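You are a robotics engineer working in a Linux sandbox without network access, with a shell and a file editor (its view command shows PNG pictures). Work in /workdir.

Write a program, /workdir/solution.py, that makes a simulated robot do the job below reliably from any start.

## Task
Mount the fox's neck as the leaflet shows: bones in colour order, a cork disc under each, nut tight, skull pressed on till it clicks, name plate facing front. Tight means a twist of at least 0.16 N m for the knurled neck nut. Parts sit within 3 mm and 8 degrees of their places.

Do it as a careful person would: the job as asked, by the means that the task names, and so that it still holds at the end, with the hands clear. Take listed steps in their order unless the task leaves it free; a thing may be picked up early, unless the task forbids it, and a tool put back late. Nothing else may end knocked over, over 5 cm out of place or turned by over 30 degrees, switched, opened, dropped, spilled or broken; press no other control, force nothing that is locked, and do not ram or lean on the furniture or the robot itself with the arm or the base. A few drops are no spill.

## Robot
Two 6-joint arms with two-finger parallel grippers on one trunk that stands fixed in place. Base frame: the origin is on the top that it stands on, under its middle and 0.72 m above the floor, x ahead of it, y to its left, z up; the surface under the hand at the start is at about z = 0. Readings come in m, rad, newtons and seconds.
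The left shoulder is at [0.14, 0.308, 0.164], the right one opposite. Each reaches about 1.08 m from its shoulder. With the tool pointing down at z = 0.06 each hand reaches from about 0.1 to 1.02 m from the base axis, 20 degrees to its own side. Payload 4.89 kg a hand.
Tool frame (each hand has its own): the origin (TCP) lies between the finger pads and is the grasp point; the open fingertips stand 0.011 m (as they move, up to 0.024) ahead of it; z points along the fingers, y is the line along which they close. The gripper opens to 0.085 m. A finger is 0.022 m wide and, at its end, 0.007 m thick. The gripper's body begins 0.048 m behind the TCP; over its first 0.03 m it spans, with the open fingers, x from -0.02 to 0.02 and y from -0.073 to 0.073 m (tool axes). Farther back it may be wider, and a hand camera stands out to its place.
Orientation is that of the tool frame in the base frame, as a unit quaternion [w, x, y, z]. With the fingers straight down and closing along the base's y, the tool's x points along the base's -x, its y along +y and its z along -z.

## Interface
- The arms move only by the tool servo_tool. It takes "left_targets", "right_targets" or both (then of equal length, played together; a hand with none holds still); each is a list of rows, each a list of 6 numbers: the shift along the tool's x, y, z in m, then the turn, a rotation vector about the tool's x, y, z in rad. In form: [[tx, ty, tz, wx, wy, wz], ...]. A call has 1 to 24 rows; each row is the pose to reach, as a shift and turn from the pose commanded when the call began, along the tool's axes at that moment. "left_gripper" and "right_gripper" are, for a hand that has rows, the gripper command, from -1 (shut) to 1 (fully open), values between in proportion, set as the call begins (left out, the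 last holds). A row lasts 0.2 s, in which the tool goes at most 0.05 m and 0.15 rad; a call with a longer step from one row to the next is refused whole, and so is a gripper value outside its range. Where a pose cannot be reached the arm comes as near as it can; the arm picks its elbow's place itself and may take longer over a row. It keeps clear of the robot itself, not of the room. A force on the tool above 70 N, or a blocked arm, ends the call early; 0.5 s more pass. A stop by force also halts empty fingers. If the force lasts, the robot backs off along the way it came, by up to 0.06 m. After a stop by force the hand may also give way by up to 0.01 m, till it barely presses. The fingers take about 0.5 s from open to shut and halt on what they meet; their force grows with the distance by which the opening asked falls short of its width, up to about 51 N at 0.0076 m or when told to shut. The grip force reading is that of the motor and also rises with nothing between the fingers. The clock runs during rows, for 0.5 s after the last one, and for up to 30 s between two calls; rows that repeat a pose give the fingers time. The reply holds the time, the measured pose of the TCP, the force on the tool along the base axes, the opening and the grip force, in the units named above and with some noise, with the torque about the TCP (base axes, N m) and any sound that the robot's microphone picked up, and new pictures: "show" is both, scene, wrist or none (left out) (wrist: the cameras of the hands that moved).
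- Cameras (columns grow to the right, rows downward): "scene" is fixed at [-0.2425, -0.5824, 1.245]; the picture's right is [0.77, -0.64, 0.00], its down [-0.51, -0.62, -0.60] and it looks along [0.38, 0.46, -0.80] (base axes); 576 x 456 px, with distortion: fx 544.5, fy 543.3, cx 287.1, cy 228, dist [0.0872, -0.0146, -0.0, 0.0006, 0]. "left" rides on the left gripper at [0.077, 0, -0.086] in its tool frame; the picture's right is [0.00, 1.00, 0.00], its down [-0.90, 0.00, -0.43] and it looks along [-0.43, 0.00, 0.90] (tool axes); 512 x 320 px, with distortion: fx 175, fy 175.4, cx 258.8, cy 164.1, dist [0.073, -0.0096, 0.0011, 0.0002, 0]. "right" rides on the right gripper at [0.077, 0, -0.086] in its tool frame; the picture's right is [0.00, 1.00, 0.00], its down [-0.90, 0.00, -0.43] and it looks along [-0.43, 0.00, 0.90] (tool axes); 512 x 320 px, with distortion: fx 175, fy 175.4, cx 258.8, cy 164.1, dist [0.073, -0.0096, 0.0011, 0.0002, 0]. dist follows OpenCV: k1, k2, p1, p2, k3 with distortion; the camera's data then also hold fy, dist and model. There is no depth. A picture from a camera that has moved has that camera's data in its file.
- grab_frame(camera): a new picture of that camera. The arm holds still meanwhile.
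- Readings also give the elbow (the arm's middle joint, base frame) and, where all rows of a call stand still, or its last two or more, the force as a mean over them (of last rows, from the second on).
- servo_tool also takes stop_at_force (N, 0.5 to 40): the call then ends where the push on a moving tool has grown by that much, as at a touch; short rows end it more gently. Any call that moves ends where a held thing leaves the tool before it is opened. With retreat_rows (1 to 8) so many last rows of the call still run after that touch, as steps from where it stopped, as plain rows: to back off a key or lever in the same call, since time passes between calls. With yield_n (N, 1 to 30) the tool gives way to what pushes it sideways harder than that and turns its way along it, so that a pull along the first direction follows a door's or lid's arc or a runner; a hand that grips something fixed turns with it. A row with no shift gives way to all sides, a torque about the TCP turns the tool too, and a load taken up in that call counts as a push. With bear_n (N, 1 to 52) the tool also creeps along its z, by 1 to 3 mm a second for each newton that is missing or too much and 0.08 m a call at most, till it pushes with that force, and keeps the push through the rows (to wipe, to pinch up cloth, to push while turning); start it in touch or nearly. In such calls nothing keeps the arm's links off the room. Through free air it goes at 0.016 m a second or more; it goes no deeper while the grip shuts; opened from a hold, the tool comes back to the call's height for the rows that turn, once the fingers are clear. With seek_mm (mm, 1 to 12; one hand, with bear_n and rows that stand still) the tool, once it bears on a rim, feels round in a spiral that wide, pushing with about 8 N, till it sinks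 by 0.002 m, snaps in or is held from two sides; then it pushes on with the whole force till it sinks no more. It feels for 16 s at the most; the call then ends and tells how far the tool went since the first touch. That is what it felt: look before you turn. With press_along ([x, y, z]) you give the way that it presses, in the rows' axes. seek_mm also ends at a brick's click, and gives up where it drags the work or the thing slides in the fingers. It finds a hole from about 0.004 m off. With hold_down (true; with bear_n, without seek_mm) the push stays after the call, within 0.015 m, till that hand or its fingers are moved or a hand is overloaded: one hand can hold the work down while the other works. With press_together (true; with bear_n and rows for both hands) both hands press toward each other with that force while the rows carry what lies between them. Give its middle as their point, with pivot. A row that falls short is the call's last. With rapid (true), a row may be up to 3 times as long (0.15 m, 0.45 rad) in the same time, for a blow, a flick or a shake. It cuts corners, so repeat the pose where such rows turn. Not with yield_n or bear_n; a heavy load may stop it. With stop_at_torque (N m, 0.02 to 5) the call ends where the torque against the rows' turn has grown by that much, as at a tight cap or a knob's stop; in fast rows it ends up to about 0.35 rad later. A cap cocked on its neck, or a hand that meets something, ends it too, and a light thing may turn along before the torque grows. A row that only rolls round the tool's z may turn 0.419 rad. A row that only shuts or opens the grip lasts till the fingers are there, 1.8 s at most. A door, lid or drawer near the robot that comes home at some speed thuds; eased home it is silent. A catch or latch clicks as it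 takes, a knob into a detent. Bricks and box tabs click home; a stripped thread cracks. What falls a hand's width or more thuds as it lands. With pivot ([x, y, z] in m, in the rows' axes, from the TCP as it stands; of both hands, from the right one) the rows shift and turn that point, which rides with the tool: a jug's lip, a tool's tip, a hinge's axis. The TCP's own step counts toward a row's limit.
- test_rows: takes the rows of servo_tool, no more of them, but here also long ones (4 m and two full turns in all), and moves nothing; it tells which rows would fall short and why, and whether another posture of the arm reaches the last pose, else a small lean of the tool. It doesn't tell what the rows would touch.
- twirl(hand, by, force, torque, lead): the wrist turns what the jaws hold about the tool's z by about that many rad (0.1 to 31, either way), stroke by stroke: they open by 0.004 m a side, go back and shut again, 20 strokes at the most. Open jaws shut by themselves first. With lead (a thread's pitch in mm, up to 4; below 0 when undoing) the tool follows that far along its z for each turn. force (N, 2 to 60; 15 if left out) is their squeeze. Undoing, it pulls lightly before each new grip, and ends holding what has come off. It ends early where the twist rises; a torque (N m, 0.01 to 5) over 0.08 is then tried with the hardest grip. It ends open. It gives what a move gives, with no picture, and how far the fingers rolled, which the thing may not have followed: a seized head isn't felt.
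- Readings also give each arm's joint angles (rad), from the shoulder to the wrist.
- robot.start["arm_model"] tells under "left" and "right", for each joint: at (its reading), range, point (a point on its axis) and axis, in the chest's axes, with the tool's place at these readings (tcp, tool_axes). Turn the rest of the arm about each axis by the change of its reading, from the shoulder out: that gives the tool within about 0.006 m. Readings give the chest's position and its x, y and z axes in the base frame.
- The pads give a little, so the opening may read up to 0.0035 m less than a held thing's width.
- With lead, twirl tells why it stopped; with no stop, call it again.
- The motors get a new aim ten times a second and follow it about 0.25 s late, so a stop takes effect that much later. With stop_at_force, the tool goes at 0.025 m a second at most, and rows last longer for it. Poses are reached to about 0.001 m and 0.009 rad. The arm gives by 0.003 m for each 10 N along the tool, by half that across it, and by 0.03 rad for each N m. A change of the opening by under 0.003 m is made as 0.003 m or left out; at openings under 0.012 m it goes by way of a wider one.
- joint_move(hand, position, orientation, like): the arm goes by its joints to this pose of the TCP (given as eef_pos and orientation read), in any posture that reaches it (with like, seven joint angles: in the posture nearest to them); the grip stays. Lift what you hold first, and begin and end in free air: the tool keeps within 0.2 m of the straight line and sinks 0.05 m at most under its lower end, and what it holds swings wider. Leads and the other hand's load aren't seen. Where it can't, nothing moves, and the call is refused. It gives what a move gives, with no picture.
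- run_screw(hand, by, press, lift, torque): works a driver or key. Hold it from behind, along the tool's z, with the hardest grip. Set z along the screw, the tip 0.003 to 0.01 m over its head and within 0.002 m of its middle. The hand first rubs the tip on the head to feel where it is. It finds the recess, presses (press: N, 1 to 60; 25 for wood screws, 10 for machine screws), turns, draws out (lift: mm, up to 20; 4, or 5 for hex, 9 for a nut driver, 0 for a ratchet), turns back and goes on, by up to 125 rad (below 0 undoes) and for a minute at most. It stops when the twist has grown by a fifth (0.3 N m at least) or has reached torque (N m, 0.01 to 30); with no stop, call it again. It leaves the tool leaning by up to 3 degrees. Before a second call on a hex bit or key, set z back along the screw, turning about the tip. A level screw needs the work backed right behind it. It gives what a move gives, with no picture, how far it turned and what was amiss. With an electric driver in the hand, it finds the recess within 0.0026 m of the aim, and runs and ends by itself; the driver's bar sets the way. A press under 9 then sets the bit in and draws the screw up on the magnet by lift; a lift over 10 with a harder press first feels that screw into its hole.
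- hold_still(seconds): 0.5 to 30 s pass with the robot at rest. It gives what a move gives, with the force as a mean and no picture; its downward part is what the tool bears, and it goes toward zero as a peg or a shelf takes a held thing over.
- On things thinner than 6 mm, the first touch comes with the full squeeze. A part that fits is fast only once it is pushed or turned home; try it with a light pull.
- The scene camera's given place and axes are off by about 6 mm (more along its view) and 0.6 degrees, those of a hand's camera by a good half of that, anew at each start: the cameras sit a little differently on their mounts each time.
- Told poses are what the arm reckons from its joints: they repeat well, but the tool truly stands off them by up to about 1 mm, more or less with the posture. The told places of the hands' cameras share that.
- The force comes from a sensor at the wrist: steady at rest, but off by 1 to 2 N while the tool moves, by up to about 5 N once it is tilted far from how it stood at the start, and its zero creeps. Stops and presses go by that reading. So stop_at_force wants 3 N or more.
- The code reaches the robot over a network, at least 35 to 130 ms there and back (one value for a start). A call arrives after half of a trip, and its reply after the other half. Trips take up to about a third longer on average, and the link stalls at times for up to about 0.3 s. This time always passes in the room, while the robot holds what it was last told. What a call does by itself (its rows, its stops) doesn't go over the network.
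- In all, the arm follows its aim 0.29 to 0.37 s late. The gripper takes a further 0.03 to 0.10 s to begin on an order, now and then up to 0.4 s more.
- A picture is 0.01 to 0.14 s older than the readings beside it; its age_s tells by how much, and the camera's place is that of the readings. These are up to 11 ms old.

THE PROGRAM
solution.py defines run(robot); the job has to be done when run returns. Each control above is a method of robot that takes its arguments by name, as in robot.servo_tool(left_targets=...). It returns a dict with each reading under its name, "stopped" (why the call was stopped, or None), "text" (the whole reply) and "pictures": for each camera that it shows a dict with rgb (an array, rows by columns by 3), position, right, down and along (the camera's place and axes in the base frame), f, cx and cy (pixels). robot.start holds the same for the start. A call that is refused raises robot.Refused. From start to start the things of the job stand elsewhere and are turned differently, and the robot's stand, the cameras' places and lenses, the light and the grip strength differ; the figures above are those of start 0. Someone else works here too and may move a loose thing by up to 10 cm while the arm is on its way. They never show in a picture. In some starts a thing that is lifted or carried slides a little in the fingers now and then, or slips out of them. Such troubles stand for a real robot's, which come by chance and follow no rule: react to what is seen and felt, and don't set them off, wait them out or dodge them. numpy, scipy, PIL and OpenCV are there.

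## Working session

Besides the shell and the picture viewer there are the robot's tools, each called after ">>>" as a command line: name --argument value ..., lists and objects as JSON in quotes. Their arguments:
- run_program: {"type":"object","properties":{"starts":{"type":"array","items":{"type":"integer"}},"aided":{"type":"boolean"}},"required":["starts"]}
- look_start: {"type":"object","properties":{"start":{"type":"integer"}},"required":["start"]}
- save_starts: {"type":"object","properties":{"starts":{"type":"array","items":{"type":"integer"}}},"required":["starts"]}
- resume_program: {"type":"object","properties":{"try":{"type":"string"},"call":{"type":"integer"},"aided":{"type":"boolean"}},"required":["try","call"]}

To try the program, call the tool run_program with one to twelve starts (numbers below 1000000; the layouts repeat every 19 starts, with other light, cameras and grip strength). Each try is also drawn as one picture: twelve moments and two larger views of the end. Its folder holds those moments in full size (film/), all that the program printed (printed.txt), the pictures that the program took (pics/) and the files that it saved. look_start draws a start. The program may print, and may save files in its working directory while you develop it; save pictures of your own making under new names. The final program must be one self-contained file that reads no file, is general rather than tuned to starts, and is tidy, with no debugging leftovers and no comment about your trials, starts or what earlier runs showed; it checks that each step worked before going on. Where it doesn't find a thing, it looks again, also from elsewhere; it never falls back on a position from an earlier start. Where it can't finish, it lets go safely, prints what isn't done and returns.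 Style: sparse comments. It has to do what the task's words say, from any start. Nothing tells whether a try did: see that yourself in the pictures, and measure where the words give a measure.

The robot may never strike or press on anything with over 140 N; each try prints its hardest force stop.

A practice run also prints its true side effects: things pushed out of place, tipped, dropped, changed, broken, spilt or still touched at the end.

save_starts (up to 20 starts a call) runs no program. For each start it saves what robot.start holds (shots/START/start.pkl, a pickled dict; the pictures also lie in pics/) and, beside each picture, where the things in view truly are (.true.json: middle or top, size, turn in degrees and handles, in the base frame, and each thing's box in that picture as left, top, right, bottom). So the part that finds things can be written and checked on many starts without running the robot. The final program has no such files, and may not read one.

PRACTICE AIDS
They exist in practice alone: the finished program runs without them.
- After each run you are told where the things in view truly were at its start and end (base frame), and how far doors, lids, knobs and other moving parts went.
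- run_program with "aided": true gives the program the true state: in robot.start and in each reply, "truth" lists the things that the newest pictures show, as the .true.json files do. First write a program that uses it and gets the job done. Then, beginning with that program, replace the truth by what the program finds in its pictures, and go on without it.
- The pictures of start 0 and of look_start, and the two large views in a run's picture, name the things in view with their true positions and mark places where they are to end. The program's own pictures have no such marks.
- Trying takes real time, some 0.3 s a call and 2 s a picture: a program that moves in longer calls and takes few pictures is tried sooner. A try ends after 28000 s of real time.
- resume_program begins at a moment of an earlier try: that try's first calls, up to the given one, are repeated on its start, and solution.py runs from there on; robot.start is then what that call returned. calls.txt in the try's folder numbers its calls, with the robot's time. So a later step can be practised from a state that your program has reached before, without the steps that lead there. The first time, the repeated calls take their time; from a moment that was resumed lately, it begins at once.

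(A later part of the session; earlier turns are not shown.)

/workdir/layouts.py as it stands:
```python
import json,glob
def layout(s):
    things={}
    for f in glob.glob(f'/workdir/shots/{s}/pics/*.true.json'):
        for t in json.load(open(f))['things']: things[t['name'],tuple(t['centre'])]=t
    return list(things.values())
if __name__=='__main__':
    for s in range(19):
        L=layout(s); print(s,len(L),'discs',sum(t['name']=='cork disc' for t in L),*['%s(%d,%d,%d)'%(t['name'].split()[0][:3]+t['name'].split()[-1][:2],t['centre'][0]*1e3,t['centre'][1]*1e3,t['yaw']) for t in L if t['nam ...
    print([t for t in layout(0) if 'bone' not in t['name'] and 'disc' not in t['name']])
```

```bash
cd /workdir && cat lg.sh l2.sh dev3.py && ls runs | tr '\n' ' ' && ./lg.sh 017_start9 95 175 170 | head -90
```

```text
#!/bin/bash
# lg.sh run from to
sed -e 's/ (\(left\|right\) hand): the force on the tool changed by as much as was asked; the commanded pose now lies on the row.s line, as far along as the tool got//' -e 's/hardest press of base, trunk or arm so far: [0-9]* N//' -e 's/stops so far: [0-9]*//' runs/$1/log.txt | awk -v a="STEP $2 " -v b="STEP $3 " 'index($0,a)==1{f=1} index($0,b)==1{f=0} f' | cut -c1-${4:-260}
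#!/bin/bash
cut -c1-150 runs/$1/log.txt | sed -e 's/ (left hand).*//' | awk '/torque|view/{printf " %s",$0;next}{printf "\n%s",$0}' | sed -e 's/  */ /g' | cut -c1-200
from dev import *
def rv(run,n):
    d=pickle.load(open(f'/workdir/runs/{run}/v{n:03d}.pkl','rb')); h=d['hand']; l=d['last']
    T=pose(l[h+'_eef_pos'],Rotation.from_quat(np.roll(l[h+'_orientation'],-1)).as_matrix())
    v=View(d['pic'],T,l[h+'_gripper_width']).correct(nudged(np.eye(4),d['mount']),d['colour']); v.d=d; return v
def draw(v,part,T,half=60,sc=4,label='',gain=1.3,more=()):
    pts=[v.project(put(U,outline(v,U,p.solids)[0])) for p,U in [(part,T),*more]]
    return zoom(v.rgb,v.project(put(T,part.points.mean(0))),half,sc,pts,label,gain)
def state(run,n=0):
    d=pickle.load(open(f'/workdir/runs/{run}/state{n:02d}.pkl','rb')); s=Scene(); s.board,s.plinth=d['board'],d['plinth']; s.d=d
    P={p.name:p for p in STEPS}
    for k in ('loose','stands','mounted'): setattr(s,k,[Thing(P[a],T) for a,T in d[k]])
    return s
def rvs(run,n,s,tint=True):
    v=rv(run,n); a=s.d['arms'][v.d['hand']=='right']
    return v.correct(nudged(np.eye(4),a['mount']),a['board_colour'],s if tint else None)
002_start0 003_start0 004_start0 005_start0 006_start0 007_start8 008_start8 009_start0 010_start0 011_start8 012_start0 012_start14 012_start2 012_start4 012_start6 012_start7 012_start9 013_start1 014_start1 015_start1 015_start2 016_start10 016_start11 016_start13 016_start14 016_start15 016_start3 016_start4 016_start5 016_start6 016_start7 016_start8 016_start9 017_start0 017_start1 017_start10 017_start11 017_start2 017_start3 017_start4 017_start5 017_start6 017_start7 017_start8 017_start9 018_start6 019_start6 020_start6 021_start6 022_start6 023_start6 024_start6 
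```

```bash
cd /workdir && wc -l runs/017_start9/log.txt && sed -n '100,175p' runs/017_start9/log.txt | cut -c1-170 | grep -v '   view'; for r in runs/017_start*; do echo $r $(tail -n 3 $r/printed.txt | cut -c1-200 | tr '\n' '|'); done
```

```text
203 runs/017_start9/log.txt
 141.2 l 6 T [212.6 111.1  42.1] e [0.  0.1 5.6] F [ 0.3 -0.4  0.2] w 66.0 4 stopped in row 4 (left hand): the force on the tool changed by as much as was asked; the comm
 142.9 l 5 T [179.  111.2  92.3] e [0.3 0.1 0.7] F [ 1.7 -0.3 -0.4] w 66.0
TROUBLE the fingers met something on the way to the name plate 
 147.3 l 17 T [215.9 133.4  82.2] e [ 0.1 -0.   0.1] F [ 0.3 -0.8 -0.3] w 84.8
 149.3 l 6 T [228.8 131.6 100.2] e [0.3 0.3 0.3] F [ 0.  -1.2 -0.3] w 84.8
 153.6 l 17 T [198.5 116.8  95.2] e [ 0.2 -0.1  0.4] F [ 1.1  0.  -0.6] w 84.8
 155.3 l 5 T [193.2 110.5  99.8] e [ 0.2 -0.4 -0.1] F [ 1.2  0.2 -0.5] w 84.8
 160.3 l 20 T [223.2  92.6 219. ] e [ 0.4 -0.4  0. ] F [-0.3  1.7 -0.6] w 84.8
 162.7 l 8 T [228.8  90.3  99.4] e [ 0.3 -0.2 -0.5] F [-0.5  1.3 -0.4] w 84.8
identify name plate [(0.43, 0), (0.3, 0), (0.24, 90), (0.25, 90), (0.33, 90), (0.39, 90), (0.2, 0), (0.36, 90), (0.54, 7), (0.29, 1), (0.27, 79), (0.27, 96), (-0.06, 14)]
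label [ 73.4 -95.9 -95.4 -44.6]
found name plate [216.9 110.9   6.5] yaw 90 lean 8 sure 0.54
 170.6 l 20 T [313.6 409.1 274.7] e [-0.6 -0.2  1.1] F [-1.5  1.  -0.6] w 84.8
 172.9 l 8 T [269.2 489.9 301.1] e [-0.8 -0.1  1.1] F [-0.7 -0.3 -0.7] w 84.8
lay ready name plate left of 12 width 56.1
 178.8 l 24 T [210.4 111.3  94.3] e [-0.6  0.5  0.5] F [ 1.7 -0.3 -0.2] w 84.8
 179.7 l 1 T [210.4 111.2  94.4] e [-0.6  0.4  0.6] F [ 1.7 -0.3  0.1] w 84.8
 185.5 l 24 T [269.8 490.  299.6] e [-0.2  0.  -0.4] F [-1.1 -0.4 -0.5] w 84.8
 186.4 l 1 T [269.8 489.9 299.5] e [-0.2 -0.1 -0.5] F [-1.2 -0.5 -0.3] w 84.8
lay ready name plate left of 6 width 56.1
 191.4 l 20 T [219.  111.1  93.9] e [0.4 0.2 0.1] F [0.6 0.4 0. ] w 84.8
take name plate [218.3 110.9   6.5] [-5.8 -6.2 90.4] yaw 0.01 tilt -0.00
 192.9 l 3 T [216.8 110.5  69.1] e [ 0.4 -0.3  0.3] F [ 0.7 -0.4 -0.2] w 66.0
 195.0 l 7 T [217.  110.5  42.1] e [ 0.5 -0.2  0.2] F [0.7 0.4 0.1] w 66.0 4
 197.0 l 6 T [216.8 110.3  33.5] e [ 0.3 -0.4 -0.3] F [0.5 0.5 0.2] w 66.0 4
 199.2 l 3 T [216.8 110.3  33.7] e [ 0.3 -0.4 -0.1] F [ 0.6  0.6 -0.1] w 55.9
 201.5 l 8 P [218.5 110.6  66.6] e [ 0.4 -0.1  0. ] F [ 0.9  0.5 -0.8] w 55.9
put down name plate [450.  56.   9.] yaw 90 lean 0
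 206.6 l 20 P [450.2  57.2  69.1] e [0.2 1.2 0.1] F [0.  0.5 0. ] w 55.9
 209.8 l 12 P [450.3  56.4  17.3] e [0.3 0.  0.3] F [ 0.3  0.2 -0.5] w 55.9 4
 212.4 l 11 P [450.3  56.4   6.3] e [0.4 0.  3.3] F [0.3 0.  0.4] w 55.9 3.5 stopped in row 10 (left hand): the force on the tool changed by as much as was asked; the com
 213.9 l 3 T [452.5  56.5  33.5] e [0.4 0.  0. ] F [ 0.6  0.  -0.3] w 66.8
 215.9 l 6 T [460.6  56.8  93. ] e [ 0.3 -0.   0.1] F [ 0.2  0.  -0.3] w 66.8
 220.3 l 17 T [461.7  73.9  96.4] e [-0.2 -0.1  0.6] F [ 0.2 -1.5  0.6] w 85.2
 222.0 l 5 T [462.5  77.   97.6] e [0.2 0.2 0.4] F [ 0.8 -1.2 -0.4] w 85.2
 226.3 l 17 T [451.5  60.1  98.6] e [-0.2  0.  -0.2] F [ 0.5  0.5 -0.3] w 85.2
 228.1 l 5 T [450.4  56.8 100.9] e [0.  0.4 0.1] F [0.7 0.3 0. ] w 85.2
 232.4 l 17 T [461.   38.7  97. ] e [-0.1 -0.5 -0. ] F [-0.3  1.9  0.1] w 85.2
 234.1 l 5 T [462.4  35.9  97.1] e [ 0.1 -0.1 -0.1] F [-0.3  2.  -0.2] w 85.2
identify name plate [(0.71, 90), (0.51, 90), (0.71, 90), (0.34, 90), (0.32, 0), (0.27, 0), (0.14, 0), (0.26, 90), (0.64, 90), (0.65, 89), (0.64, 89), (0.64, 90), (0.2, 14
label [ 96.2   0.    0.  -10.9]
found name plate [451.2  56.4  11.5] yaw 90 lean 90 sure 0.71
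 241.7 l 17 T [366.6 436.2 255.8] e [-1.1 -0.6  0.4] F [-1.4  1.  -0.4] w 85.2
 244.0 l 8 T [268.3 489.4 300.4] e [-1.7 -0.6  0.4] F [-0.9 -0.5 -0.3] w 85.2
lay ready name plate left of 29 width 56.0
 248.6 l 18 T [466.1  56.5  91.1] e [ 0.2  0.2 -0.7] F [-0.9  0.5  0. ] w 85.2
take name plate [451.2  56.1  11.5] [69.4 69.1 69.1] yaw -0.00 tilt 0.45
 250.2 l 3 T [465.5  56.1  66.8] e [-0.4  0.1  0. ] F [-0.6 -0.1 -0.3] w 66.5
 252.3 l 7 T [465.5  56.1  39.4] e [-0.3  0.  -0.4] F [-0.4  0.4 -0.2] w 66.5 4
 254.2 l 6 T [466.1  56.2  31.9] e [0.3 0.1 0.1] F [-1.  -0.1 -0.2] w 66.5 4
 255.8 l 3 T [466.2  56.3  32.1] e [0.4 0.2 0.3] F [-0.8 -0.2  0.3] w 55.9
 258.1 l 8 P [450.8  56.5  71.4] e [0.  0.3 0.2] F [-0.7  0.4  0.1] w 55.9
put down name plate [462.   60.7   9.8] yaw 180 lean 19
 262.4 l 17 P [456.4  65.9  64.8] e [ 0.1 -0.2  0.2] F [-1.2  3.4 -0.9] w 55.9
 263.9 l 4 P [462.8  60.4  70.1] e [ 1.  -0.3  0.2] F [-1.6  3.3 -1.1] w 55.9
 267.1 l 12 P [462.6  60.9  17.9] e [ 0.4  0.3 -0. ] F [-1.5  3.3 -0.4] w 55.9 4
 269.4 l 11 P [462.7  60.7   9.9] e [0.4 0.1 6. ] F [-1.2  3.4  0.9] w 55.9 3.5 stopped in row 9 (left hand): the force on the tool changed by as much as was asked; the c
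 270.9 l 3 T [462.7  46.2  30.7] e [ 0.4  0.1 -0.1] F [-1.   3.2 -0.3] w 65.5
 272.8 l 6 T [462.1   3.1  73.6] e [-0.1 -0.5  0.4] F [-1.1  3.2 -1.2] w 65.5
 277.5 l 17 T [464.8  55.9  69.3] e [0.3 0.4 0.1] F [-0.5  1.7 -0.4] w 85.2
 281.5 l 16 T [473.2  81.7  91.9] e [ 0.3 -0.1 -0.5] F [-0.1 -0.7  0.3] w 85.2
 283.2 l 5 T [475.4  85.7  99.9] e [ 0.7 -0.2 -0.1] F [ 0.4 -1.3  0. ] w 85.2
 287.5 l 17 T [464.1  69.5 101.8] e [-0.   0.4  0.2] F [0.4 0.4 0.2] w 85.2
 289.3 l 5 T [462.6  65.9 103.7] e [-0.1  0.4  0.1] F [ 0.5  0.2 -0.4] w 85.2
 293.6 l 17 T [473.3  48.1  99.7] e [-0.2 -0.2 -0.1] F [-0.8  1.7 -0.1] w 85.2
runs/017_start0 collar: the left arm did not get where it should|collar: the left arm did not get where it should|collar: the left arm did not get where it should|
runs/017_start1 drop: it slipped out of the fingers|drop: it slipped out of the fingers|drop: it slipped out of the fingers|
runs/017_start10 last = self.scene.mounted[-1]| ~~~~~~~~~~~~~~~~~~^^^^|IndexError: list index out of range|
runs/017_start11 skull: the skull was not found|skull: the left arm did not get where it should|Not done: skull|
runs/017_start2 cork disc: the left arm did not get where it should|cork disc: the left arm did not get where it should|cork disc: the left arm did not get where it should|
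runs/017_start3 drop: it slipped out of the fingers|drop: it slipped out of the fingers|drop: it slipped out of the fingers|
runs/017_start4 drop: it slipped out of the fingers|drop: it slipped out of the fingers|drop: it slipped out of the fingers|
runs/017_start5 pink bone: the right arm did not get where it should|pink bone: the right arm did not get where it should|pink bone: the right arm did not get where it should|
runs/017_start6 skull: the skull was not found|skull: the skull was not found|skull: the skull was not found|
runs/017_start7 skull: the skull lies where no hand gets at it|skull: the skull lies where no hand gets at it|Not done: skull|
runs/017_start8 skull: the skull was not found|skull: the skull was not found|skull: the left arm did not get where it should|
runs/017_start9 name plate: the left arm finds no free way|name plate: the left arm finds no free way|park: the left arm finds no free way|
```

```bash
cd /workdir && cat scen1.py scen_lib.py scen2.py mock.py | cut -c1-220
```

```text
RNG = np.random.default_rng(5)
def keep_only(J, parts):
    order = list(parts); rest = list(STEPS)
    for p in order: rest.remove(p)
    STEPS[:] = order + rest
def one_disc(J):
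    other = copy.copy(DISC); STANDS[other] = STANDS[DISC]
    for t in J.scene.of_kind(DISC): t.part = other
    first = STEPS.index(DISC)
    STEPS[:] = [other if p is DISC and i != first else p for i, p in enumerate(STEPS)]
def get(J, part):
    for _ in range(4):
        if not J.attempt(part.name, J.pick, part): return True
        J.attempt('recover', J.recover)
    note('GAVE UP', part.name); return False
def drops(J, part, shares):
    arm = J.arm_for(part)
    for share in shares:
        if not get(J, part): return False
        if part is DISC and STEPS.count(DISC) > 1: one_disc(J)
        yaw = {PLATE: np.pi / 2, SKULL: np.pi / 2, NUT: np.pi}.get(part, J.rod_yaw(arm) - np.pi)
        goal = arm.plinth @ (moved(J.scene.seat(PLATE), (-0.03, 0, 0.031)) if part is PLATE else moved(J.over_rod(yaw), UP * 0.03))
        def fall():
            route = arm.route(goal @ inv(arm.in_hand)); rows = []
            for A, B in zip([arm.aim] + route, route):
                n = int(max(gap(A, B)[0] / 0.02, gap(A, B)[1] / 0.1)) + 1
                rows += [blend(A, B, (i + 1) / n) for i in range(n)]
            k = int(share * len(rows))
            if k: arm.move(*rows[:k])
            note('DROP', part.name, share, arm.part_pose[:3, 3] * 1e3)
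            arm.follow(rows[k:k + 3], opening=min(arm.grasp.width + 0.012, OPEN))
        J.attempt('drop', fall)
        J.attempt('recover', J.recover)
    return True
def side_looks(J):
    J.park(J.right)
    for yaw, tilt in ((0.3, 1.5), (1.2, 1.5), (0.3, 1.3)):
        if J.left.try_travel(J.scene.plinth @ flat(*ROD_FOOT, yaw) @ camera_at((0.2, 0, 0.3), 0, tilt), OPEN): J.left.look()
def steps(J, a, b):
    for n in range(a, b):
        if not J.persist(n): note('NOT DONE', n); return False
    return True
def run(robot):
    J = Job(robot); p = np.round(robot.start['right_eef_pos'], 3)
    table = {0: (0.561, 0.007, 0.314), 1: (0.473, 0.04, 0.272), 2: (0.465, 0.093, 0.26), 3: (0.47, 0.068, 0.263), 4: (0.467, 0.088, 0.331), 5: (0.383, 0.062, 0.291), 6: (0.465, 0.093, 0.282), 7: (0.474, 0.028, 0.29), 8: 
    n = min(table, key=lambda k: norm(p - table[k])); note('SCENARIO', n)
    if n in (7, 11): return J.run()
    if n == 10:
        steps(J, 0, 14); J.attempt('survey', J.prepare); steps(J, 14, 20); side_looks(J); return [J.park(a) for a in J.arms]
    J.prepare(); J.prepare = lambda: note('PREPARE SKIPPED')
    if n == 4: keep_only(J, [SKULL]); steps(J, 0, 1); side_looks(J); drops(J, NUT, (0, 0.2, 0.5)) and get(J, NUT)
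    if n in (6, 8): keep_only(J, [SKULL]); drops(J, SKULL, (0, 0) if n == 6 else (0.25, 0.4)) and steps(J, 0, 1); side_looks(J)
    if n == 0: drops(J, COLLAR, (0, 0.2, 0.4, 0.6)) and steps(J, 0, 1)
    if n in (1, 9): keep_only(J, [PLATE]); drops(J, PLATE, (0, 0.3, 0) if n == 1 else (0.5, 0, 0.6)) and steps(J, 0, 1)
    if n == 2: keep_only(J, [COLLAR, DISC, BONES[0]]); steps(J, 0, 1); drops(J, DISC, (0, 0.2, 0.4, 0.6)) and steps(J, 1, 3)
    if n == 3: drops(J, NUT, (0, 0.1, 0.3, 0.6)) and get(J, NUT)
    if n == 5:
        for b, s in ((0, (0.15, 0.4)), (2, (0.25, 0.6)), (7, (0.1, 0.3))):
            drops(J, BONES[b], s) and get(J, BONES[b]); J.attempt('recover', J.recover)
    J.attempt('recover', J.recover)
    for a in J.arms: J.attempt('park', J.park, a)


class Proxy:
    def __init__(self, robot, n):
        self.robot = robot
        self.start = dict(pickle.load(open(f'/workdir/shots/{n}/start.pkl', 'rb')), **{k: v for k, v in robot.start.items() if k != 'arm_model'})
    def __getattr__(self, k): return getattr(self.robot, k)
def restore(robot, n, path):
    J = Job(Proxy(robot, n)); d = pickle.load(open('/workdir/runs/' + path, 'rb')); s = J.scene
    s.board, s.plinth = d['board'], d['plinth']; P = {p.name: p for p in STEPS}
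    for k in ('loose', 'stands', 'mounted'): setattr(s, k, [Thing(P[a], T) for a, T in d[k]])
    for a, x in zip(J.arms, d['arms']): a.mount, a.board_colour, a.plinth = x['mount'], x['board_colour'], x['plinth']
    return J
def side_view(J):
    for x, y, z, yaw, tilt in [(x, 0.03, z, yaw, t) for t, z in ((1.5, 0.27), (1.35, 0.29), (1.2, 0.32), (1.0, 0.36)) for x in (0.15, 0.13, 0.18) for yaw in (0, -0.3, -0.6)]:
        if J.right.try_travel(J.scene.plinth @ flat(*ROD_FOOT) @ camera_at((x, y, z), yaw, tilt), OPEN):
            note('side', x, y, z, yaw, tilt); return True
def tq(arm): note('      torque', arm.reading('wrist_torque') * 1e3, 'grip', arm.reading('grip_force'))
def run(robot):
    J = restore(robot, 6, '017_start6/state00.pkl'); L, R = J.arms; s = J.scene
    s.loose = [t for t in s.loose if t.part is not SKULL]
    seat = L.plinth @ s.seat(SKULL)
    L.opening = 0.035; L.grasp = mounting_grasp(SKULL, 0, 0); L.in_hand = inv(L.pose) @ moved(seat, UP * 0.0022); L.part = SKULL
    J.attempt('snap', J.snap, L, R, seat); R.look(); L.look()
    J.attempt("recover", J.recover); [J.attempt("park", J.park, a) for a in J.arms]
"""Kinematic dry run of the job (no vision, no contacts)."""
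import dev,sys,pickle,time,types
from dev import *
from layouts import layout
DEF={'purple':(367,-401),'blue':(291,-308),'teal':(443,-305),'green':(215,-303),'yellow':(367,-302),'orange':(215,-389),'red':(215,-206),'pink':(291,-386)}
def world(s):
    L={t['name']:t for t in layout(s)}; out=[]
    def at(part,name,c,yaw,z):
        t=L.get(name); 
        if t: c=np.array(t['centre'][:2])*1e3; yaw=t['yaw']
        mid=(part.points.min(0)+part.points.max(0))/2*[1,0,0]
        return Thing(part,flat(c[0]*MM,c[1]*MM,z,np.radians(yaw))@pose(-mid))
    for b in BONES: n=b.name.split()[0]; out.append(at(b,n+' neck bone',DEF[n],-90,.009))
    out.append(at(COLLAR,'wooden collar',(400,350),0,.009)); out.append(at(NUT,'',(440,0),0,.009))
    out.append(at(SKULL,'',(430,187),-90,.012)); out.append(at(PLATE,'',(192,110),90,.014))
    for x,y in [(220,275),(220,335),(220,395),(280,275),(280,335),(280,395),(340,275),(340,335)]: out.append(at(DISC,'',(x,y),0,.018))
    return out
class Robot:
    def __init__(s,n):
        s.start=pickle.load(open(f'shots/{n}/start.pkl','rb')); s.state={k:v for k,v in s.start.items() if k!='pictures'}; s.state.update(text='',stopped=None,right_wrist_torque=[0,0,0]); s.calls=0
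    def servo_tool(s,**o):
        arm=next(a for a in s.job.arms if a.side+'_targets' in o); rows=np.array(o[arm.side+'_targets']); prev=np.eye(4); s.calls+=1
        assert len(rows)<=24
        for r in rows:
            T=pose(r[:3],rot(r[3:])); d,t=gap(prev,T); prev=T
            assert d<=.05 and t<=.15,(d,t)
            s.state['time_s']+=max(.2,d/.025 if 'stop_at_force' in o else 0)
            q=arm.linkage.inverse(arm.aim@T)
            if q is None: print('   UNREACHABLE',arm.side,(arm.aim@T)[:3,3]); continue
            old=np.array(s.state[arm.side+'_joint angles'])[arm.linkage.real]
            if np.abs(q-old).max()>.45: print('   JUMP',arm.side,q-old)
            full=np.zeros(7); full[arm.linkage.real]=q; s.state[arm.side+'_joint angles']=full
        T=arm.aim@T; s.state['time_s']+=.6
        s.state[arm.side+'_eef_pos']=T[:3,3]; s.state[arm.side+'_orientation']=np.roll(Rotation.from_matrix(T[:3,:3]).as_quat(),1)
        w=arm.opening
        if getattr(s,'near',None) is not None and w<s.near: w=s.near-.001
        s.state[arm.side+'_gripper_width']=w
        return dict(s.state)
    def twirl(s,**o): return dict(s.state,stopped='the twist rose',text='stopped: twist')
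class Dry(Job):
    def find_furniture(self,views):
        if self.scene.plinth is None:
            self.scene.board=flat(.33,0,.009); self.scene.plinth=flat(.29,.11,.033); self.scene.loose=world(self.n)
            self.scene.stands=[Thing(t.part,t.T) for t in self.scene.loose if t.part in STANDS]
            if self.edit: self.edit(self.scene)
        return True
    def take(self,thing,arm,grasp):
        self.robot.near=grasp.width; return Job.take(self,thing,arm,grasp)
    def touch(self,arm,surface,opening):
        self.robot.near=None; self.floor=surface[2,3]+fingertip(opening); r=Job.touch(self,arm,surface,opening); self.floor=None; self.clicked=True; return r
    def tighten(self,arm):
        self.robot.near=NUT.width; Job.tighten(self,arm)
feel0=Arm.feel
def feel(arm,shift,force,step=.005):
    J=arm.cell; s=J.scene; room=9
    if arm.part:
        P=arm.part_pose; seat=s.plinth@s.seat(arm.part)
        room=P[2,3]-seat[2,3]-(.006 if arm.part is NUT else 0) if norm((P-seat)[:2,3])<.005 else put(P,arm.part.points)[:,2].min()-.009
    elif J.floor is not None: room=arm.pose[2,3]-J.floor
    if -shift[2]>room+.001: feel0(arm,-UP*room,force,step); return True
    return feel0(arm,shift,force,step)
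Arm.feel=feel
send0=Arm.send
Arm.send=lambda a,p,o=None,**k:send0(a,p,o,**k) or 'stop_at_torque' in k
def identify(s,views,thing):
    part=thing.part; T=thing.T
    if not s.stand_under(part,T):
        rest=min(part.rests,key=lambda r:abs(lean_of(r)-lean_of(T)))
        if lean_of(rest)<.01: thing.T=flat(*T[:2,3],s.floor(T[:3,3]),yaw_of(T))
        else: thing.T=max((flat(*put(T,part.grip)[:2],s.floor(T[:3,3]),y)@rest for y in np.arange(0,6.28,.05)),key=lambda U:np.trace(U[:3,:3].T@T[:3,:3]))
    thing.sure=1; dev.note('identified',len(views),'views, lean %.0f'%np.degrees(lean_of(thing.T)))
def dry(n,verbose=False,edit=None):
    dev.note=(lambda *a:print('  ',*a)) if verbose else (lambda *a:print('  ',*a) if a[0] in('TROUBLE','put down','lay ready','identified') else 0)
    dev.keep_state=lambda *a:0; dev.trace=dev.trace if verbose else lambda *a:0
    Arm.look=lambda a:1; Arm.corrected=lambda a,v:v; Scene.recheck=Scene.find_missing=Scene.find_stands=lambda *a,**k:None
    Scene.identify=identify; Scene.sight_last=lambda s,v:Thing(s.mounted[-1].part,s.plinth@s.mounted[-1].T) if len(v) else print('   NO VIEWS')
    dev.plate_way_round=lambda v,T,l:T
    dev.refine=lambda v,p,T,*a:(T,1.0); dev.calibrate=lambda v,c,m,p:(m,p,1.0); dev.sight_slot=lambda v,p:(p,1.0)
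    R=Robot(n); R.Refused=KeyError; J=R.job=Dry(R); J.n=n; J.floor=None; J.edit=edit; t0=time.time()
    try: J.run()
    finally: print(n,'time %.0f calls %d cpu %.0f'%(R.state['time_s'],R.calls,time.time()-t0),'mounted',len(J.scene.mounted))
    return J
if __name__=='__main__':
    for n in sys.argv[1:]:
        if n!='v': dry(int(n),'v' in sys.argv)
```

```bash
cd /workdir && sed -n '176,203p' runs/017_start9/log.txt | cut -c1-170 | grep -v '   view'; cat runs/017_start9/printed.txt | head -20; grep -h -B2 'did not get where' runs/017_start*/log.txt | grep -v TROUBLE | grep -v '^--' | grep -v view | cut -c1-250 | awk 'NR%2==0' | sort -u -k5,8 | head -24
```

```text
 295.3 l 5 T [474.1  45.3  99.9] e [-0.6  0.2 -0.1] F [-0.4  1.5 -0.2] w 85.2
identify name plate [(0.34, 90), (0.6, 90), (0.6, 90), (0.24, 0), (0.36, 0), (0.38, 0), (0.21, 0), (0.05, 90), (0.54, 92), (0.54, 87), (0.54, 92), (0.32, 13)]
label [95.2  0.   0.  -6.5]
found name plate [462.8  62.9  11.5] yaw -180 lean 90 sure 0.60
 302.6 l 17 T [367.9 438.7 255.9] e [-0.4 -0.3 -0.4] F [-1.3  0.4 -0.3] w 85.2
 305.0 l 8 T [269.3 489.7 299.8] e [-0.7 -0.3 -0.2] F [-0.8 -1.1 -0.5] w 85.2
lay ready name plate left of 18 width 56.0
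 309.4 l 17 T [469.5 103.4  94.2] e [-0.1  0.3 -0.3] F [ 1.3 -1.   0.4] w 85.2
 310.7 l 3 T [462.5  75.4  90.5] e [-0.3  0.6 -0.8] F [ 1.3 -1.1  0.3] w 85.2
take name plate [462.8  62.5  11.5] [  0.4 127.1 127.1] yaw -1.58 tilt -0.30
 312.2 l 3 T [463.7  75.   66.1] e [ 0.8  0.6 -0.2] F [ 1.3 -1.4  0.4] w 66.5
 314.3 l 7 T [463.5  75.1  39.2] e [ 0.3  0.5 -0. ] F [ 0.9 -1.6  0.3] w 66.5 4
 316.1 l 5 T [463.5  74.8  31.4] e [0.3 0.2 0.1] F [ 1.1 -1.1  0.4] w 66.5 4
 318.3 l 3 T [463.6  74.8  31.6] e [0.4 0.2 0.3] F [ 0.8 -1.4  0.9] w 55.9
 320.6 l 8 P [463.2  62.6  70.8] e [ 0.1  0.3 -0.4] F [ 1.2 -1.1 -0.1] w 55.9
put down name plate [427.9 -92.3   9.6] yaw 150 lean 13
 324.9 l 17 P [428.  -92.7  69.3] e [-0.  -0.3 -0.2] F [-0.7  2.8 -1.1] w 55.9
 328.1 l 12 P [427.8 -92.6  16.8] e [-0.2 -0.1 -0.7] F [ 0.   2.8 -0.5] w 55.9 4
 330.0 l 11 P [427.8 -92.7  12.1] e [-0.2 -0.2  8.6] F [-0.2  3.   0.4] w 55.9 3.5 stopped in row 7 (left hand): the force on the tool changed by as much as was asked; th
 331.6 l 3 T [ 419.2 -107.3   28.6] e [-0.2 -0.3  0. ] F [-0.1  3.2 -0.8] w 65.5
 333.3 l 5 T [ 392.6 -151.9   58.6] e [-0.6 -0.1 -0. ] F [-0.2  2.8 -0.7] w 65.5
TROUBLE the left arm finds no free way 
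TROUBLE the left arm finds no free way 
TROUBLE the left arm finds no free way 
GAVE UP name plate
TROUBLE the left arm finds no free way 
drop: it slipped out of the fingers
name plate: the fingers met something on the way to the name plate
name plate: the left arm finds no free way
name plate: the left arm finds no free way
name plate: the left arm finds no free way
park: the left arm finds no free way
 443.8 r 5 T [ 320.5 -321.3   94.3] e [0.4 0.5 0.4] F [ 0.5 -0.5 -0.6] w 84.8
 432.2 r 5 T [ 320.9 -321.2   94. ] e [0.8 0.6 0.1] F [ 0.3 -0.4  0.1] w 84.8
 455.6 r 5 T [ 321.  -321.7   94.7] e [0.9 0.1 0.8] F [ 0.5 -0.1 -0.6] w 84.8
 467.1 r 5 T [ 321.1 -321.9   95.1] e [ 1.  -0.1  1.2] F [ 0.8 -0.4 -0.4] w 84.8
1323.1 l 10 T [150.8 317.2 154.9] e [ 0.8 -0.2 44.3] F [-0.8 -0.6 -0.3] w 85.1
 836.8 l 11 T [194.5  42.8 285.3] e [  3.8   0.4 180. ] F [ 1.6  5.4 10.4] w 80.0 stops so far: 1, the hardest at 80 N stopped in row 8 (left hand): the force on the tool passed its limit at 80 N (the readings are from after the stop); the commanded 
2578.0 l 9 T [233.3 265.8 151.3] e [ 1.9 -3.7 13. ] F [ 1.2 -0.6  0.8] w 84.8
1346.5 r 20 T [267.9 157.7 235.3] e [ 3.6  8.3 38.8] F [0.5 7.4 1. ] w 85.7 stops so far: 1, the hardest at 81 N stopped in row 20 (right hand): the force on the tool passed its limit at 81 N (the readings are from after the stop); the commanded pose
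 178.6 l 5 T [319.2 335.8  88. ] e [3.2 1.7 0.6] F [ 0.1 -0.6  0.6] w 85.1
 156.1 l 5 T [319.6 334.9  87.7] e [3.6 0.8 0.3] F [-0.3 -0.8  1. ] w 85.1
 144.9 l 5 T [319.9 336.5  87.9] e [3.9 2.4 0.5] F [-0.2 -1.4  0.6] w 85.1
 167.4 l 5 T [320.5 336.3  88. ] e [4.5 2.2 0.6] F [ 0.1 -0.2  0.6] w 85.1
 102.8 l 5 T [339.3 395.   95. ] e [0.5 0.6 0.8] F [ 0.2  0.1 -0.3] w 85.3
 113.8 l 5 T [339.8 394.7  94.8] e [1.  0.3 0.6] F [ 0.4 -0.3 -0.4] w 85.3
  91.6 l 5 T [340.1 395.   94.6] e [1.3 0.6 0.4] F [ 0.1 -0.1 -0.4] w 85.3
 124.8 l 5 T [340.1 395.4  95.1] e [1.3 1.  0.9] F [ 0.1 -0.2 -0.2] w 85.3
  95.2 l 5 T [346.4 431.5  86.3] e [0.7 1.3 1.2] F [ 0.3 -1.5  0. ] w 85.1
 117.5 l 5 T [346.6 431.1  86.4] e [0.9 0.9 1.3] F [ 0.5 -1.3  0.1] w 85.1
 139.9 l 5 T [346.9 431.   86.3] e [1.2 0.8 1.2] F [ 0.2 -1.4 -0.1] w 85.1
 128.7 l 5 T [346.9 431.3  85.9] e [1.2 1.1 0.8] F [-0.2 -1.7  0.1] w 85.1
 106.4 l 5 T [347.  430.3  86.2] e [1.3 0.1 1.1] F [ 0.6 -1.3  0. ] w 85.1
 151.1 l 5 T [347.  431.4  86.6] e [1.3 1.2 1.5] F [ 0.1 -1.2  0.1] w 85.1
  84.1 l 5 T [347.2 431.1  86.1] e [1.5 0.9 1. ] F [ 0.3 -1.6  0.2] w 85.1
 843.5 l 6 T [437.5 247.6 273.6] e [  0.3  -2.4 -11.8] F [ 0.  -1.2  1.1] w 85.2 stops so far: 1, the hardest at 80 N
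```

```bash
cd /workdir && for r in runs/01[2-6]_start* runs/017_start7 runs/017_start11; do echo "$r: steps $(grep -c '^STEP' $r/log.txt) $(grep -c 'left the tool' $r/log.txt) | $(cut -c1-70 $r/printed.txt | uniq | head -5 | tr '\n' '|')"; done; grep -h 'left the tool' runs/01[2-6]_start*/log.txt | cut -c1-200 | head
```

```text
runs/012_start0: steps   |    truth wooden collar [0.363, 0.394, 0.018] -58.0 0 [0.009, 0.027]|  27.1 l grip 0.0180 [0.2802 0.2751 0.0196] [0.5976 0.8684] F [1.7 1.2|   truth cork disc [0.22, 0.275, 0.02] -90.0 0 [0.018, 0.022]|  38.9 l grip 0.0400 [0.2802 0.2749 0.0206] [0.5968 0.8735] F [1.6 1.5|  41.8 l grip 0.0850 [0.2797 0.2746 0.1006] [0.5968 0.8735] F [1.8 1.4|
runs/012_start14: steps   |    truth wooden collar [0.366, 0.418, 0.018] 175.0 0 [0.009, 0.027]|  26.8 l grip 0.0180 [0.2804 0.2747 0.0199] [0.5983 0.8694] F [ 2.1 -1|   truth cork disc [0.22, 0.275, 0.02] -90.0 0 [0.018, 0.022]|  39.0 l grip 0.0400 [0.281  0.2751 0.0212] [0.6031 0.8669] F [ 1.8 -1|  42.4 l grip 0.0850 [0.2803 0.2747 0.0995] [0.6033 0.8741] F [ 1.9 -0|
runs/012_start2: steps   |    truth wooden collar [0.433, 0.396, 0.018] -109.0 0 [0.009, 0.027]|  29.0 l grip 0.0180 [0.2799 0.2749 0.0199] [0.5989 0.8702] F [ 0.8 -0|   truth cork disc [0.22, 0.275, 0.02] -90.0 0 [0.018, 0.022]|  41.6 l grip 0.0400 [0.2795 0.2754 0.0207] [0.6002 0.873 ] F [ 1.5 -0|  45.1 l grip 0.0850 [0.2806 0.2748 0.1002] [0.6002 0.873 ] F [ 0.9 -1|
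runs/012_start4: steps   |    truth wooden collar [0.366, 0.412, 0.018] -31.0 0 [0.009, 0.027]|  27.5 l grip 0.0180 [0.2795 0.2749 0.0198] [0.6062 0.8713] F [-0.3 -0|   truth cork disc [0.22, 0.335, 0.02] -90.0 0 [0.018, 0.022]|  39.7 l grip 0.0400 [0.2809 0.275  0.0211] [0.5994 0.8767] F [-0.1 -0|  42.9 l grip 0.0850 [0.279  0.2751 0.1   ] [0.5987 0.8672] F [-0.2 -0|
runs/012_start6: steps   |    truth wooden collar [0.415, 0.084, 0.018] 4.0 0 [0.009, 0.027]|  28.2 l grip 0.0180 [0.2803 0.2745 0.0204] [0.6034 0.8685] F [ 0.3 -1|   truth cork disc [0.22, 0.275, 0.02] -90.0 0 [0.018, 0.022]|  40.8 l grip 0.0400 [0.2796 0.2757 0.0214] [0.5968 0.8735] F [ 0.2 -1|  44.2 l grip 0.0850 [0.28  0.275 0.1  ] [0.5973 0.8691] F [-0.3 -1.3 |
runs/012_start7: steps   |    truth wooden collar [0.393, 0.328, 0.018] 103.0 0 [0.009, 0.027]|  27.2 l grip 0.0180 [0.2806 0.2752 0.0195] [0.5974 0.8659] F [ 0.8 -5|   truth cork disc [0.22, 0.275, 0.02] -90.0 0 [0.018, 0.022]|  39.7 l grip 0.0400 [0.2797 0.2751 0.0204] [0.6001 0.8743] F [ 0.7 -5|  43.0 l grip 0.0850 [0.2798 0.2741 0.1003] [0.5996 0.8664] F [ 1.  -6|
runs/012_start9: steps   |    truth wooden collar [0.395, 0.298, 0.018] -26.0 0 [0.009, 0.027]|  28.8 l grip 0.0180 [0.2801 0.274  0.0202] [0.6016 0.8687] F [ 0.1 -2|   truth cork disc [0.22, 0.275, 0.02] -90.0 0 [0.018, 0.022]|  41.1 l grip 0.0400 [0.2805 0.2752 0.0217] [0.6001 0.87  ] F [-0.5 -3|  44.4 l grip 0.0850 [0.2794 0.2741 0.0994] [0.6014 0.8705] F [-0.6 -2|
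runs/014_start1: steps 5 0 | name plate: the name plate has shifted in the fingers|name plate: the fingers met something on the way to the name plate|Not done: name plate, cork disc, purple bone, cork disc, blue bone, co|
runs/015_start1: steps 20 0 | 
runs/015_start2: steps 25 2 | cork disc: the cork disc has shifted in the fingers|cork disc: the part slipped out of the fingers|
runs/016_start10: steps 20 0 | 
runs/016_start11: steps 20 0 | 
runs/016_start13: steps 20 0 | 
runs/016_start14: steps 21 1 | nut: the part slipped out of the fingers|
runs/016_start15: steps 20 0 | 
runs/016_start3: steps 7 0 | purple bone: the purple bone was not found|Not done: purple bone, cork disc, blue bone, cork disc, teal bone, cor|
runs/016_start4: steps 25 2 | teal bone: the part slipped out of the fingers|orange bone: the orange bone did not sit in the fingers as it should|skull: the part slipped out of the fingers|skull: the skull was not found|Not done: skull|
runs/016_start5: steps 20 0 | 
runs/016_start6: steps 20 0 | 
runs/016_start7: steps 20 0 | 
runs/016_start8: steps 20 0 | 
runs/016_start9: steps 5 1 | name plate: the part slipped out of the fingers|name plate: the name plate was not found|Not done: name plate, cork disc, purple bone, cork disc, blue bone, co|
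runs/017_start7: steps 27 0 | nut: the nut is not tight|skull: the skull did not click|skull: the skull is not in its place|survey: the right arm did not get where it should|skull: the skull lies where no hand gets at it|
runs/017_start11: steps 29 1 | nut: it slipped out of the fingers|nut: the nut is not tight|skull: the skull did not click|skull: the skull is not in its place|skull: the skull was not found|
 908.0 l 8 P [336.  -81.8  50.2] e [  0.    0.  -18.6] F [ 1.3 -1.6  1.2] w 17.6 stopped in row 6 (left hand): the held thing left the tool; the commanded pose is now the measured one
 932.7 l 12 P [330.8   2.8 245.7] e [ 32.7 -77.7 -26.5] F [ 1.2 -1.2  1.6] w 18.2 heard: thud stopped in row 8 (left hand): the held thing left the tool; the commanded pose is now the measured one
 871.9 r 13 P [438.7  -1.3 246.4] e [139.2 -80.9 -25.7] F [ 0.  -0.4 -0.4] w 16.1 heard: thud stopped in row 6 (right hand): the held thing left the tool; the commanded pose is now the measured one
 436.5 r 8 P [ 443.2 -290.6   67.5] e [-0.3 -0.1 -0.9] F [0.5 0.7 1.3] w 36.8 stopped in row 8 (right hand): the held thing left the tool; the commanded pose is now the measured one
1236.9 l 2 P [294.9  73.7 212.1] e [ 1.2 -5.   3.2] F [ 0.  -2.6  1.2] w 28.4 stopped in row 2 (left hand): the held thing left the tool; the commanded pose is now the measured one
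 132.0 l 8 P [191.6 110.2  73.6] e [-0.1 -0.2 -0.1] F [-0.1  0.1 -0.4] w 0.0 stopped in row 8 (left hand): the held thing left the tool; the commanded pose is now the measured onegrep: runs/012_start0/log.txt: No such file or directory
grep: runs/012_start0/log.txt: No such file or directory
grep: runs/012_start14/log.txt: No such file or directory
grep: runs/012_start14/log.txt: No such file or directory
grep: runs/012_start2/log.txt: No such file or directory
grep: runs/012_start2/log.txt: No such file or directory
grep: runs/012_start4/log.txt: No such file or directory
grep: runs/012_start4/log.txt: No such file or directory
grep: runs/012_start6/log.txt: No such file or directory
grep: runs/012_start6/log.txt: No such file or directory
grep: runs/012_start7/log.txt: No such file or directory
grep: runs/012_start7/log.txt: No such file or directory
grep: runs/012_start9/log.txt: No such file or directory
grep: runs/012_start9/log.txt: No such file or directory
```

```bash
cd /workdir && for r in runs/01[4-7]_start*; do grep -H -n 'passed its limit' $r/log.txt | cut -c1-150; done; f=$(grep -l ' 836.8 l 11' runs/017_start*/log.txt); grep -B7 -A10 ' 836.8 l 11' $f | grep -v view | cut -c1-130;  echo; grep -h -B6 -A2 '1346.5 r 20' runs/017_start*/log.txt | grep -v view | cut -c1-130
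```

```text
runs/017_start4/log.txt:307: 836.8 l 11 T [194.5  42.8 285.3] e [  3.8   0.4 180. ] F [ 1.6  5.4 10.4] w 80.0 stops so far: 1, the hardest at 80 N sto
runs/017_start7/log.txt:759:1346.5 r 20 T [267.9 157.7 235.3] e [ 3.6  8.3 38.8] F [0.5 7.4 1. ] w 85.7 stops so far: 1, the hardest at 81 N stopped i
 794.0 r 15 T [ 437.2 -249.7  285.4] e [0.  0.3 0. ] F [-0.7 -0.4  0. ] w 85.2
 796.5 r 8 T [436.9 -79.3 334.6] e [-0.3  0.7 -0.8] F [-0.3 -0.2  0.2] w 85.2
leads [(0.39, array([177.6,  11.5,  -0. ])), (0.39, array([207.3, 380.3,   9. ])), (0.36, array([136.4, 138.2,  52.9])), (0.35, ar
 830.4 r 15 T [ 350.  -359.9  300. ] e [0.  0.1 0. ] F [0.8 1.5 1.6] w 85.2
 834.6 l 17 T [273.5 132.8 278.7] e [0.4 1.1 1.2] F [2.2 5.8 5.2] w 85.2
 836.8 l 11 T [194.5  42.8 285.3] e [  3.8   0.4 180. ] F [ 1.6  5.4 10.4] w 80.0 stops so far: 1, the hardest at 80 N stopped in 
TROUBLE the left arm did not get where it should 
STEP 0 skull
 841.5 l 16 T [400.  187.8 273.6] e [  0.2  -2.1 -11.1] F [-0.2 -1.1  1.1] w 85.2 heard: thud stops so far: 1, the hardest at 80 N
 843.5 l 6 T [437.5 247.6 273.6] e [  0.3  -2.4 -11.8] F [ 0.  -1.2  1.1] w 85.2 stops so far: 1, the hardest at 80 N
TROUBLE the left arm did not get where it should 
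STEP 0 skull
 845.0 l 4 T [437.2 249.9 286. ] e [ 0.  -0.1  0.6] F [-0.4 -0.7  0.7] w 85.2 stops so far: 1, the hardest at 80 N
 847.5 l 8 T [436.9  80.2 335.7] e [-0.3  0.2  0.3] F [-0.3 -0.9  1. ] w 85.2 stops so far: 1, the hardest at 80 N

1322.4 l 16 T [437.   80.2 335.9] e [-0.2  0.2  0.5] F [ 0.6 -1.5 -0.4] w 85.2
1325.0 l 8 T [436.8 249.7 285.6] e [-0.4 -0.3  0.2] F [ 0.7 -2.4  0.5] w 85.2
board [330.   2.   9.] plinth [(0.72, array([289.2, 111. ]))]
1341.8 l 12 T [271.3 490.4 300.3] e [1.3 0.4 0.3] F [ 1.7 -5.6  0.7] w 85.2
1346.5 r 20 T [267.9 157.7 235.3] e [ 3.6  8.3 38.8] F [0.5 7.4 1. ] w 85.7 stops so far: 1, the hardest at 81 N stopped in row 20
TROUBLE the right arm did not get where it should 
STEP 19 skull
```

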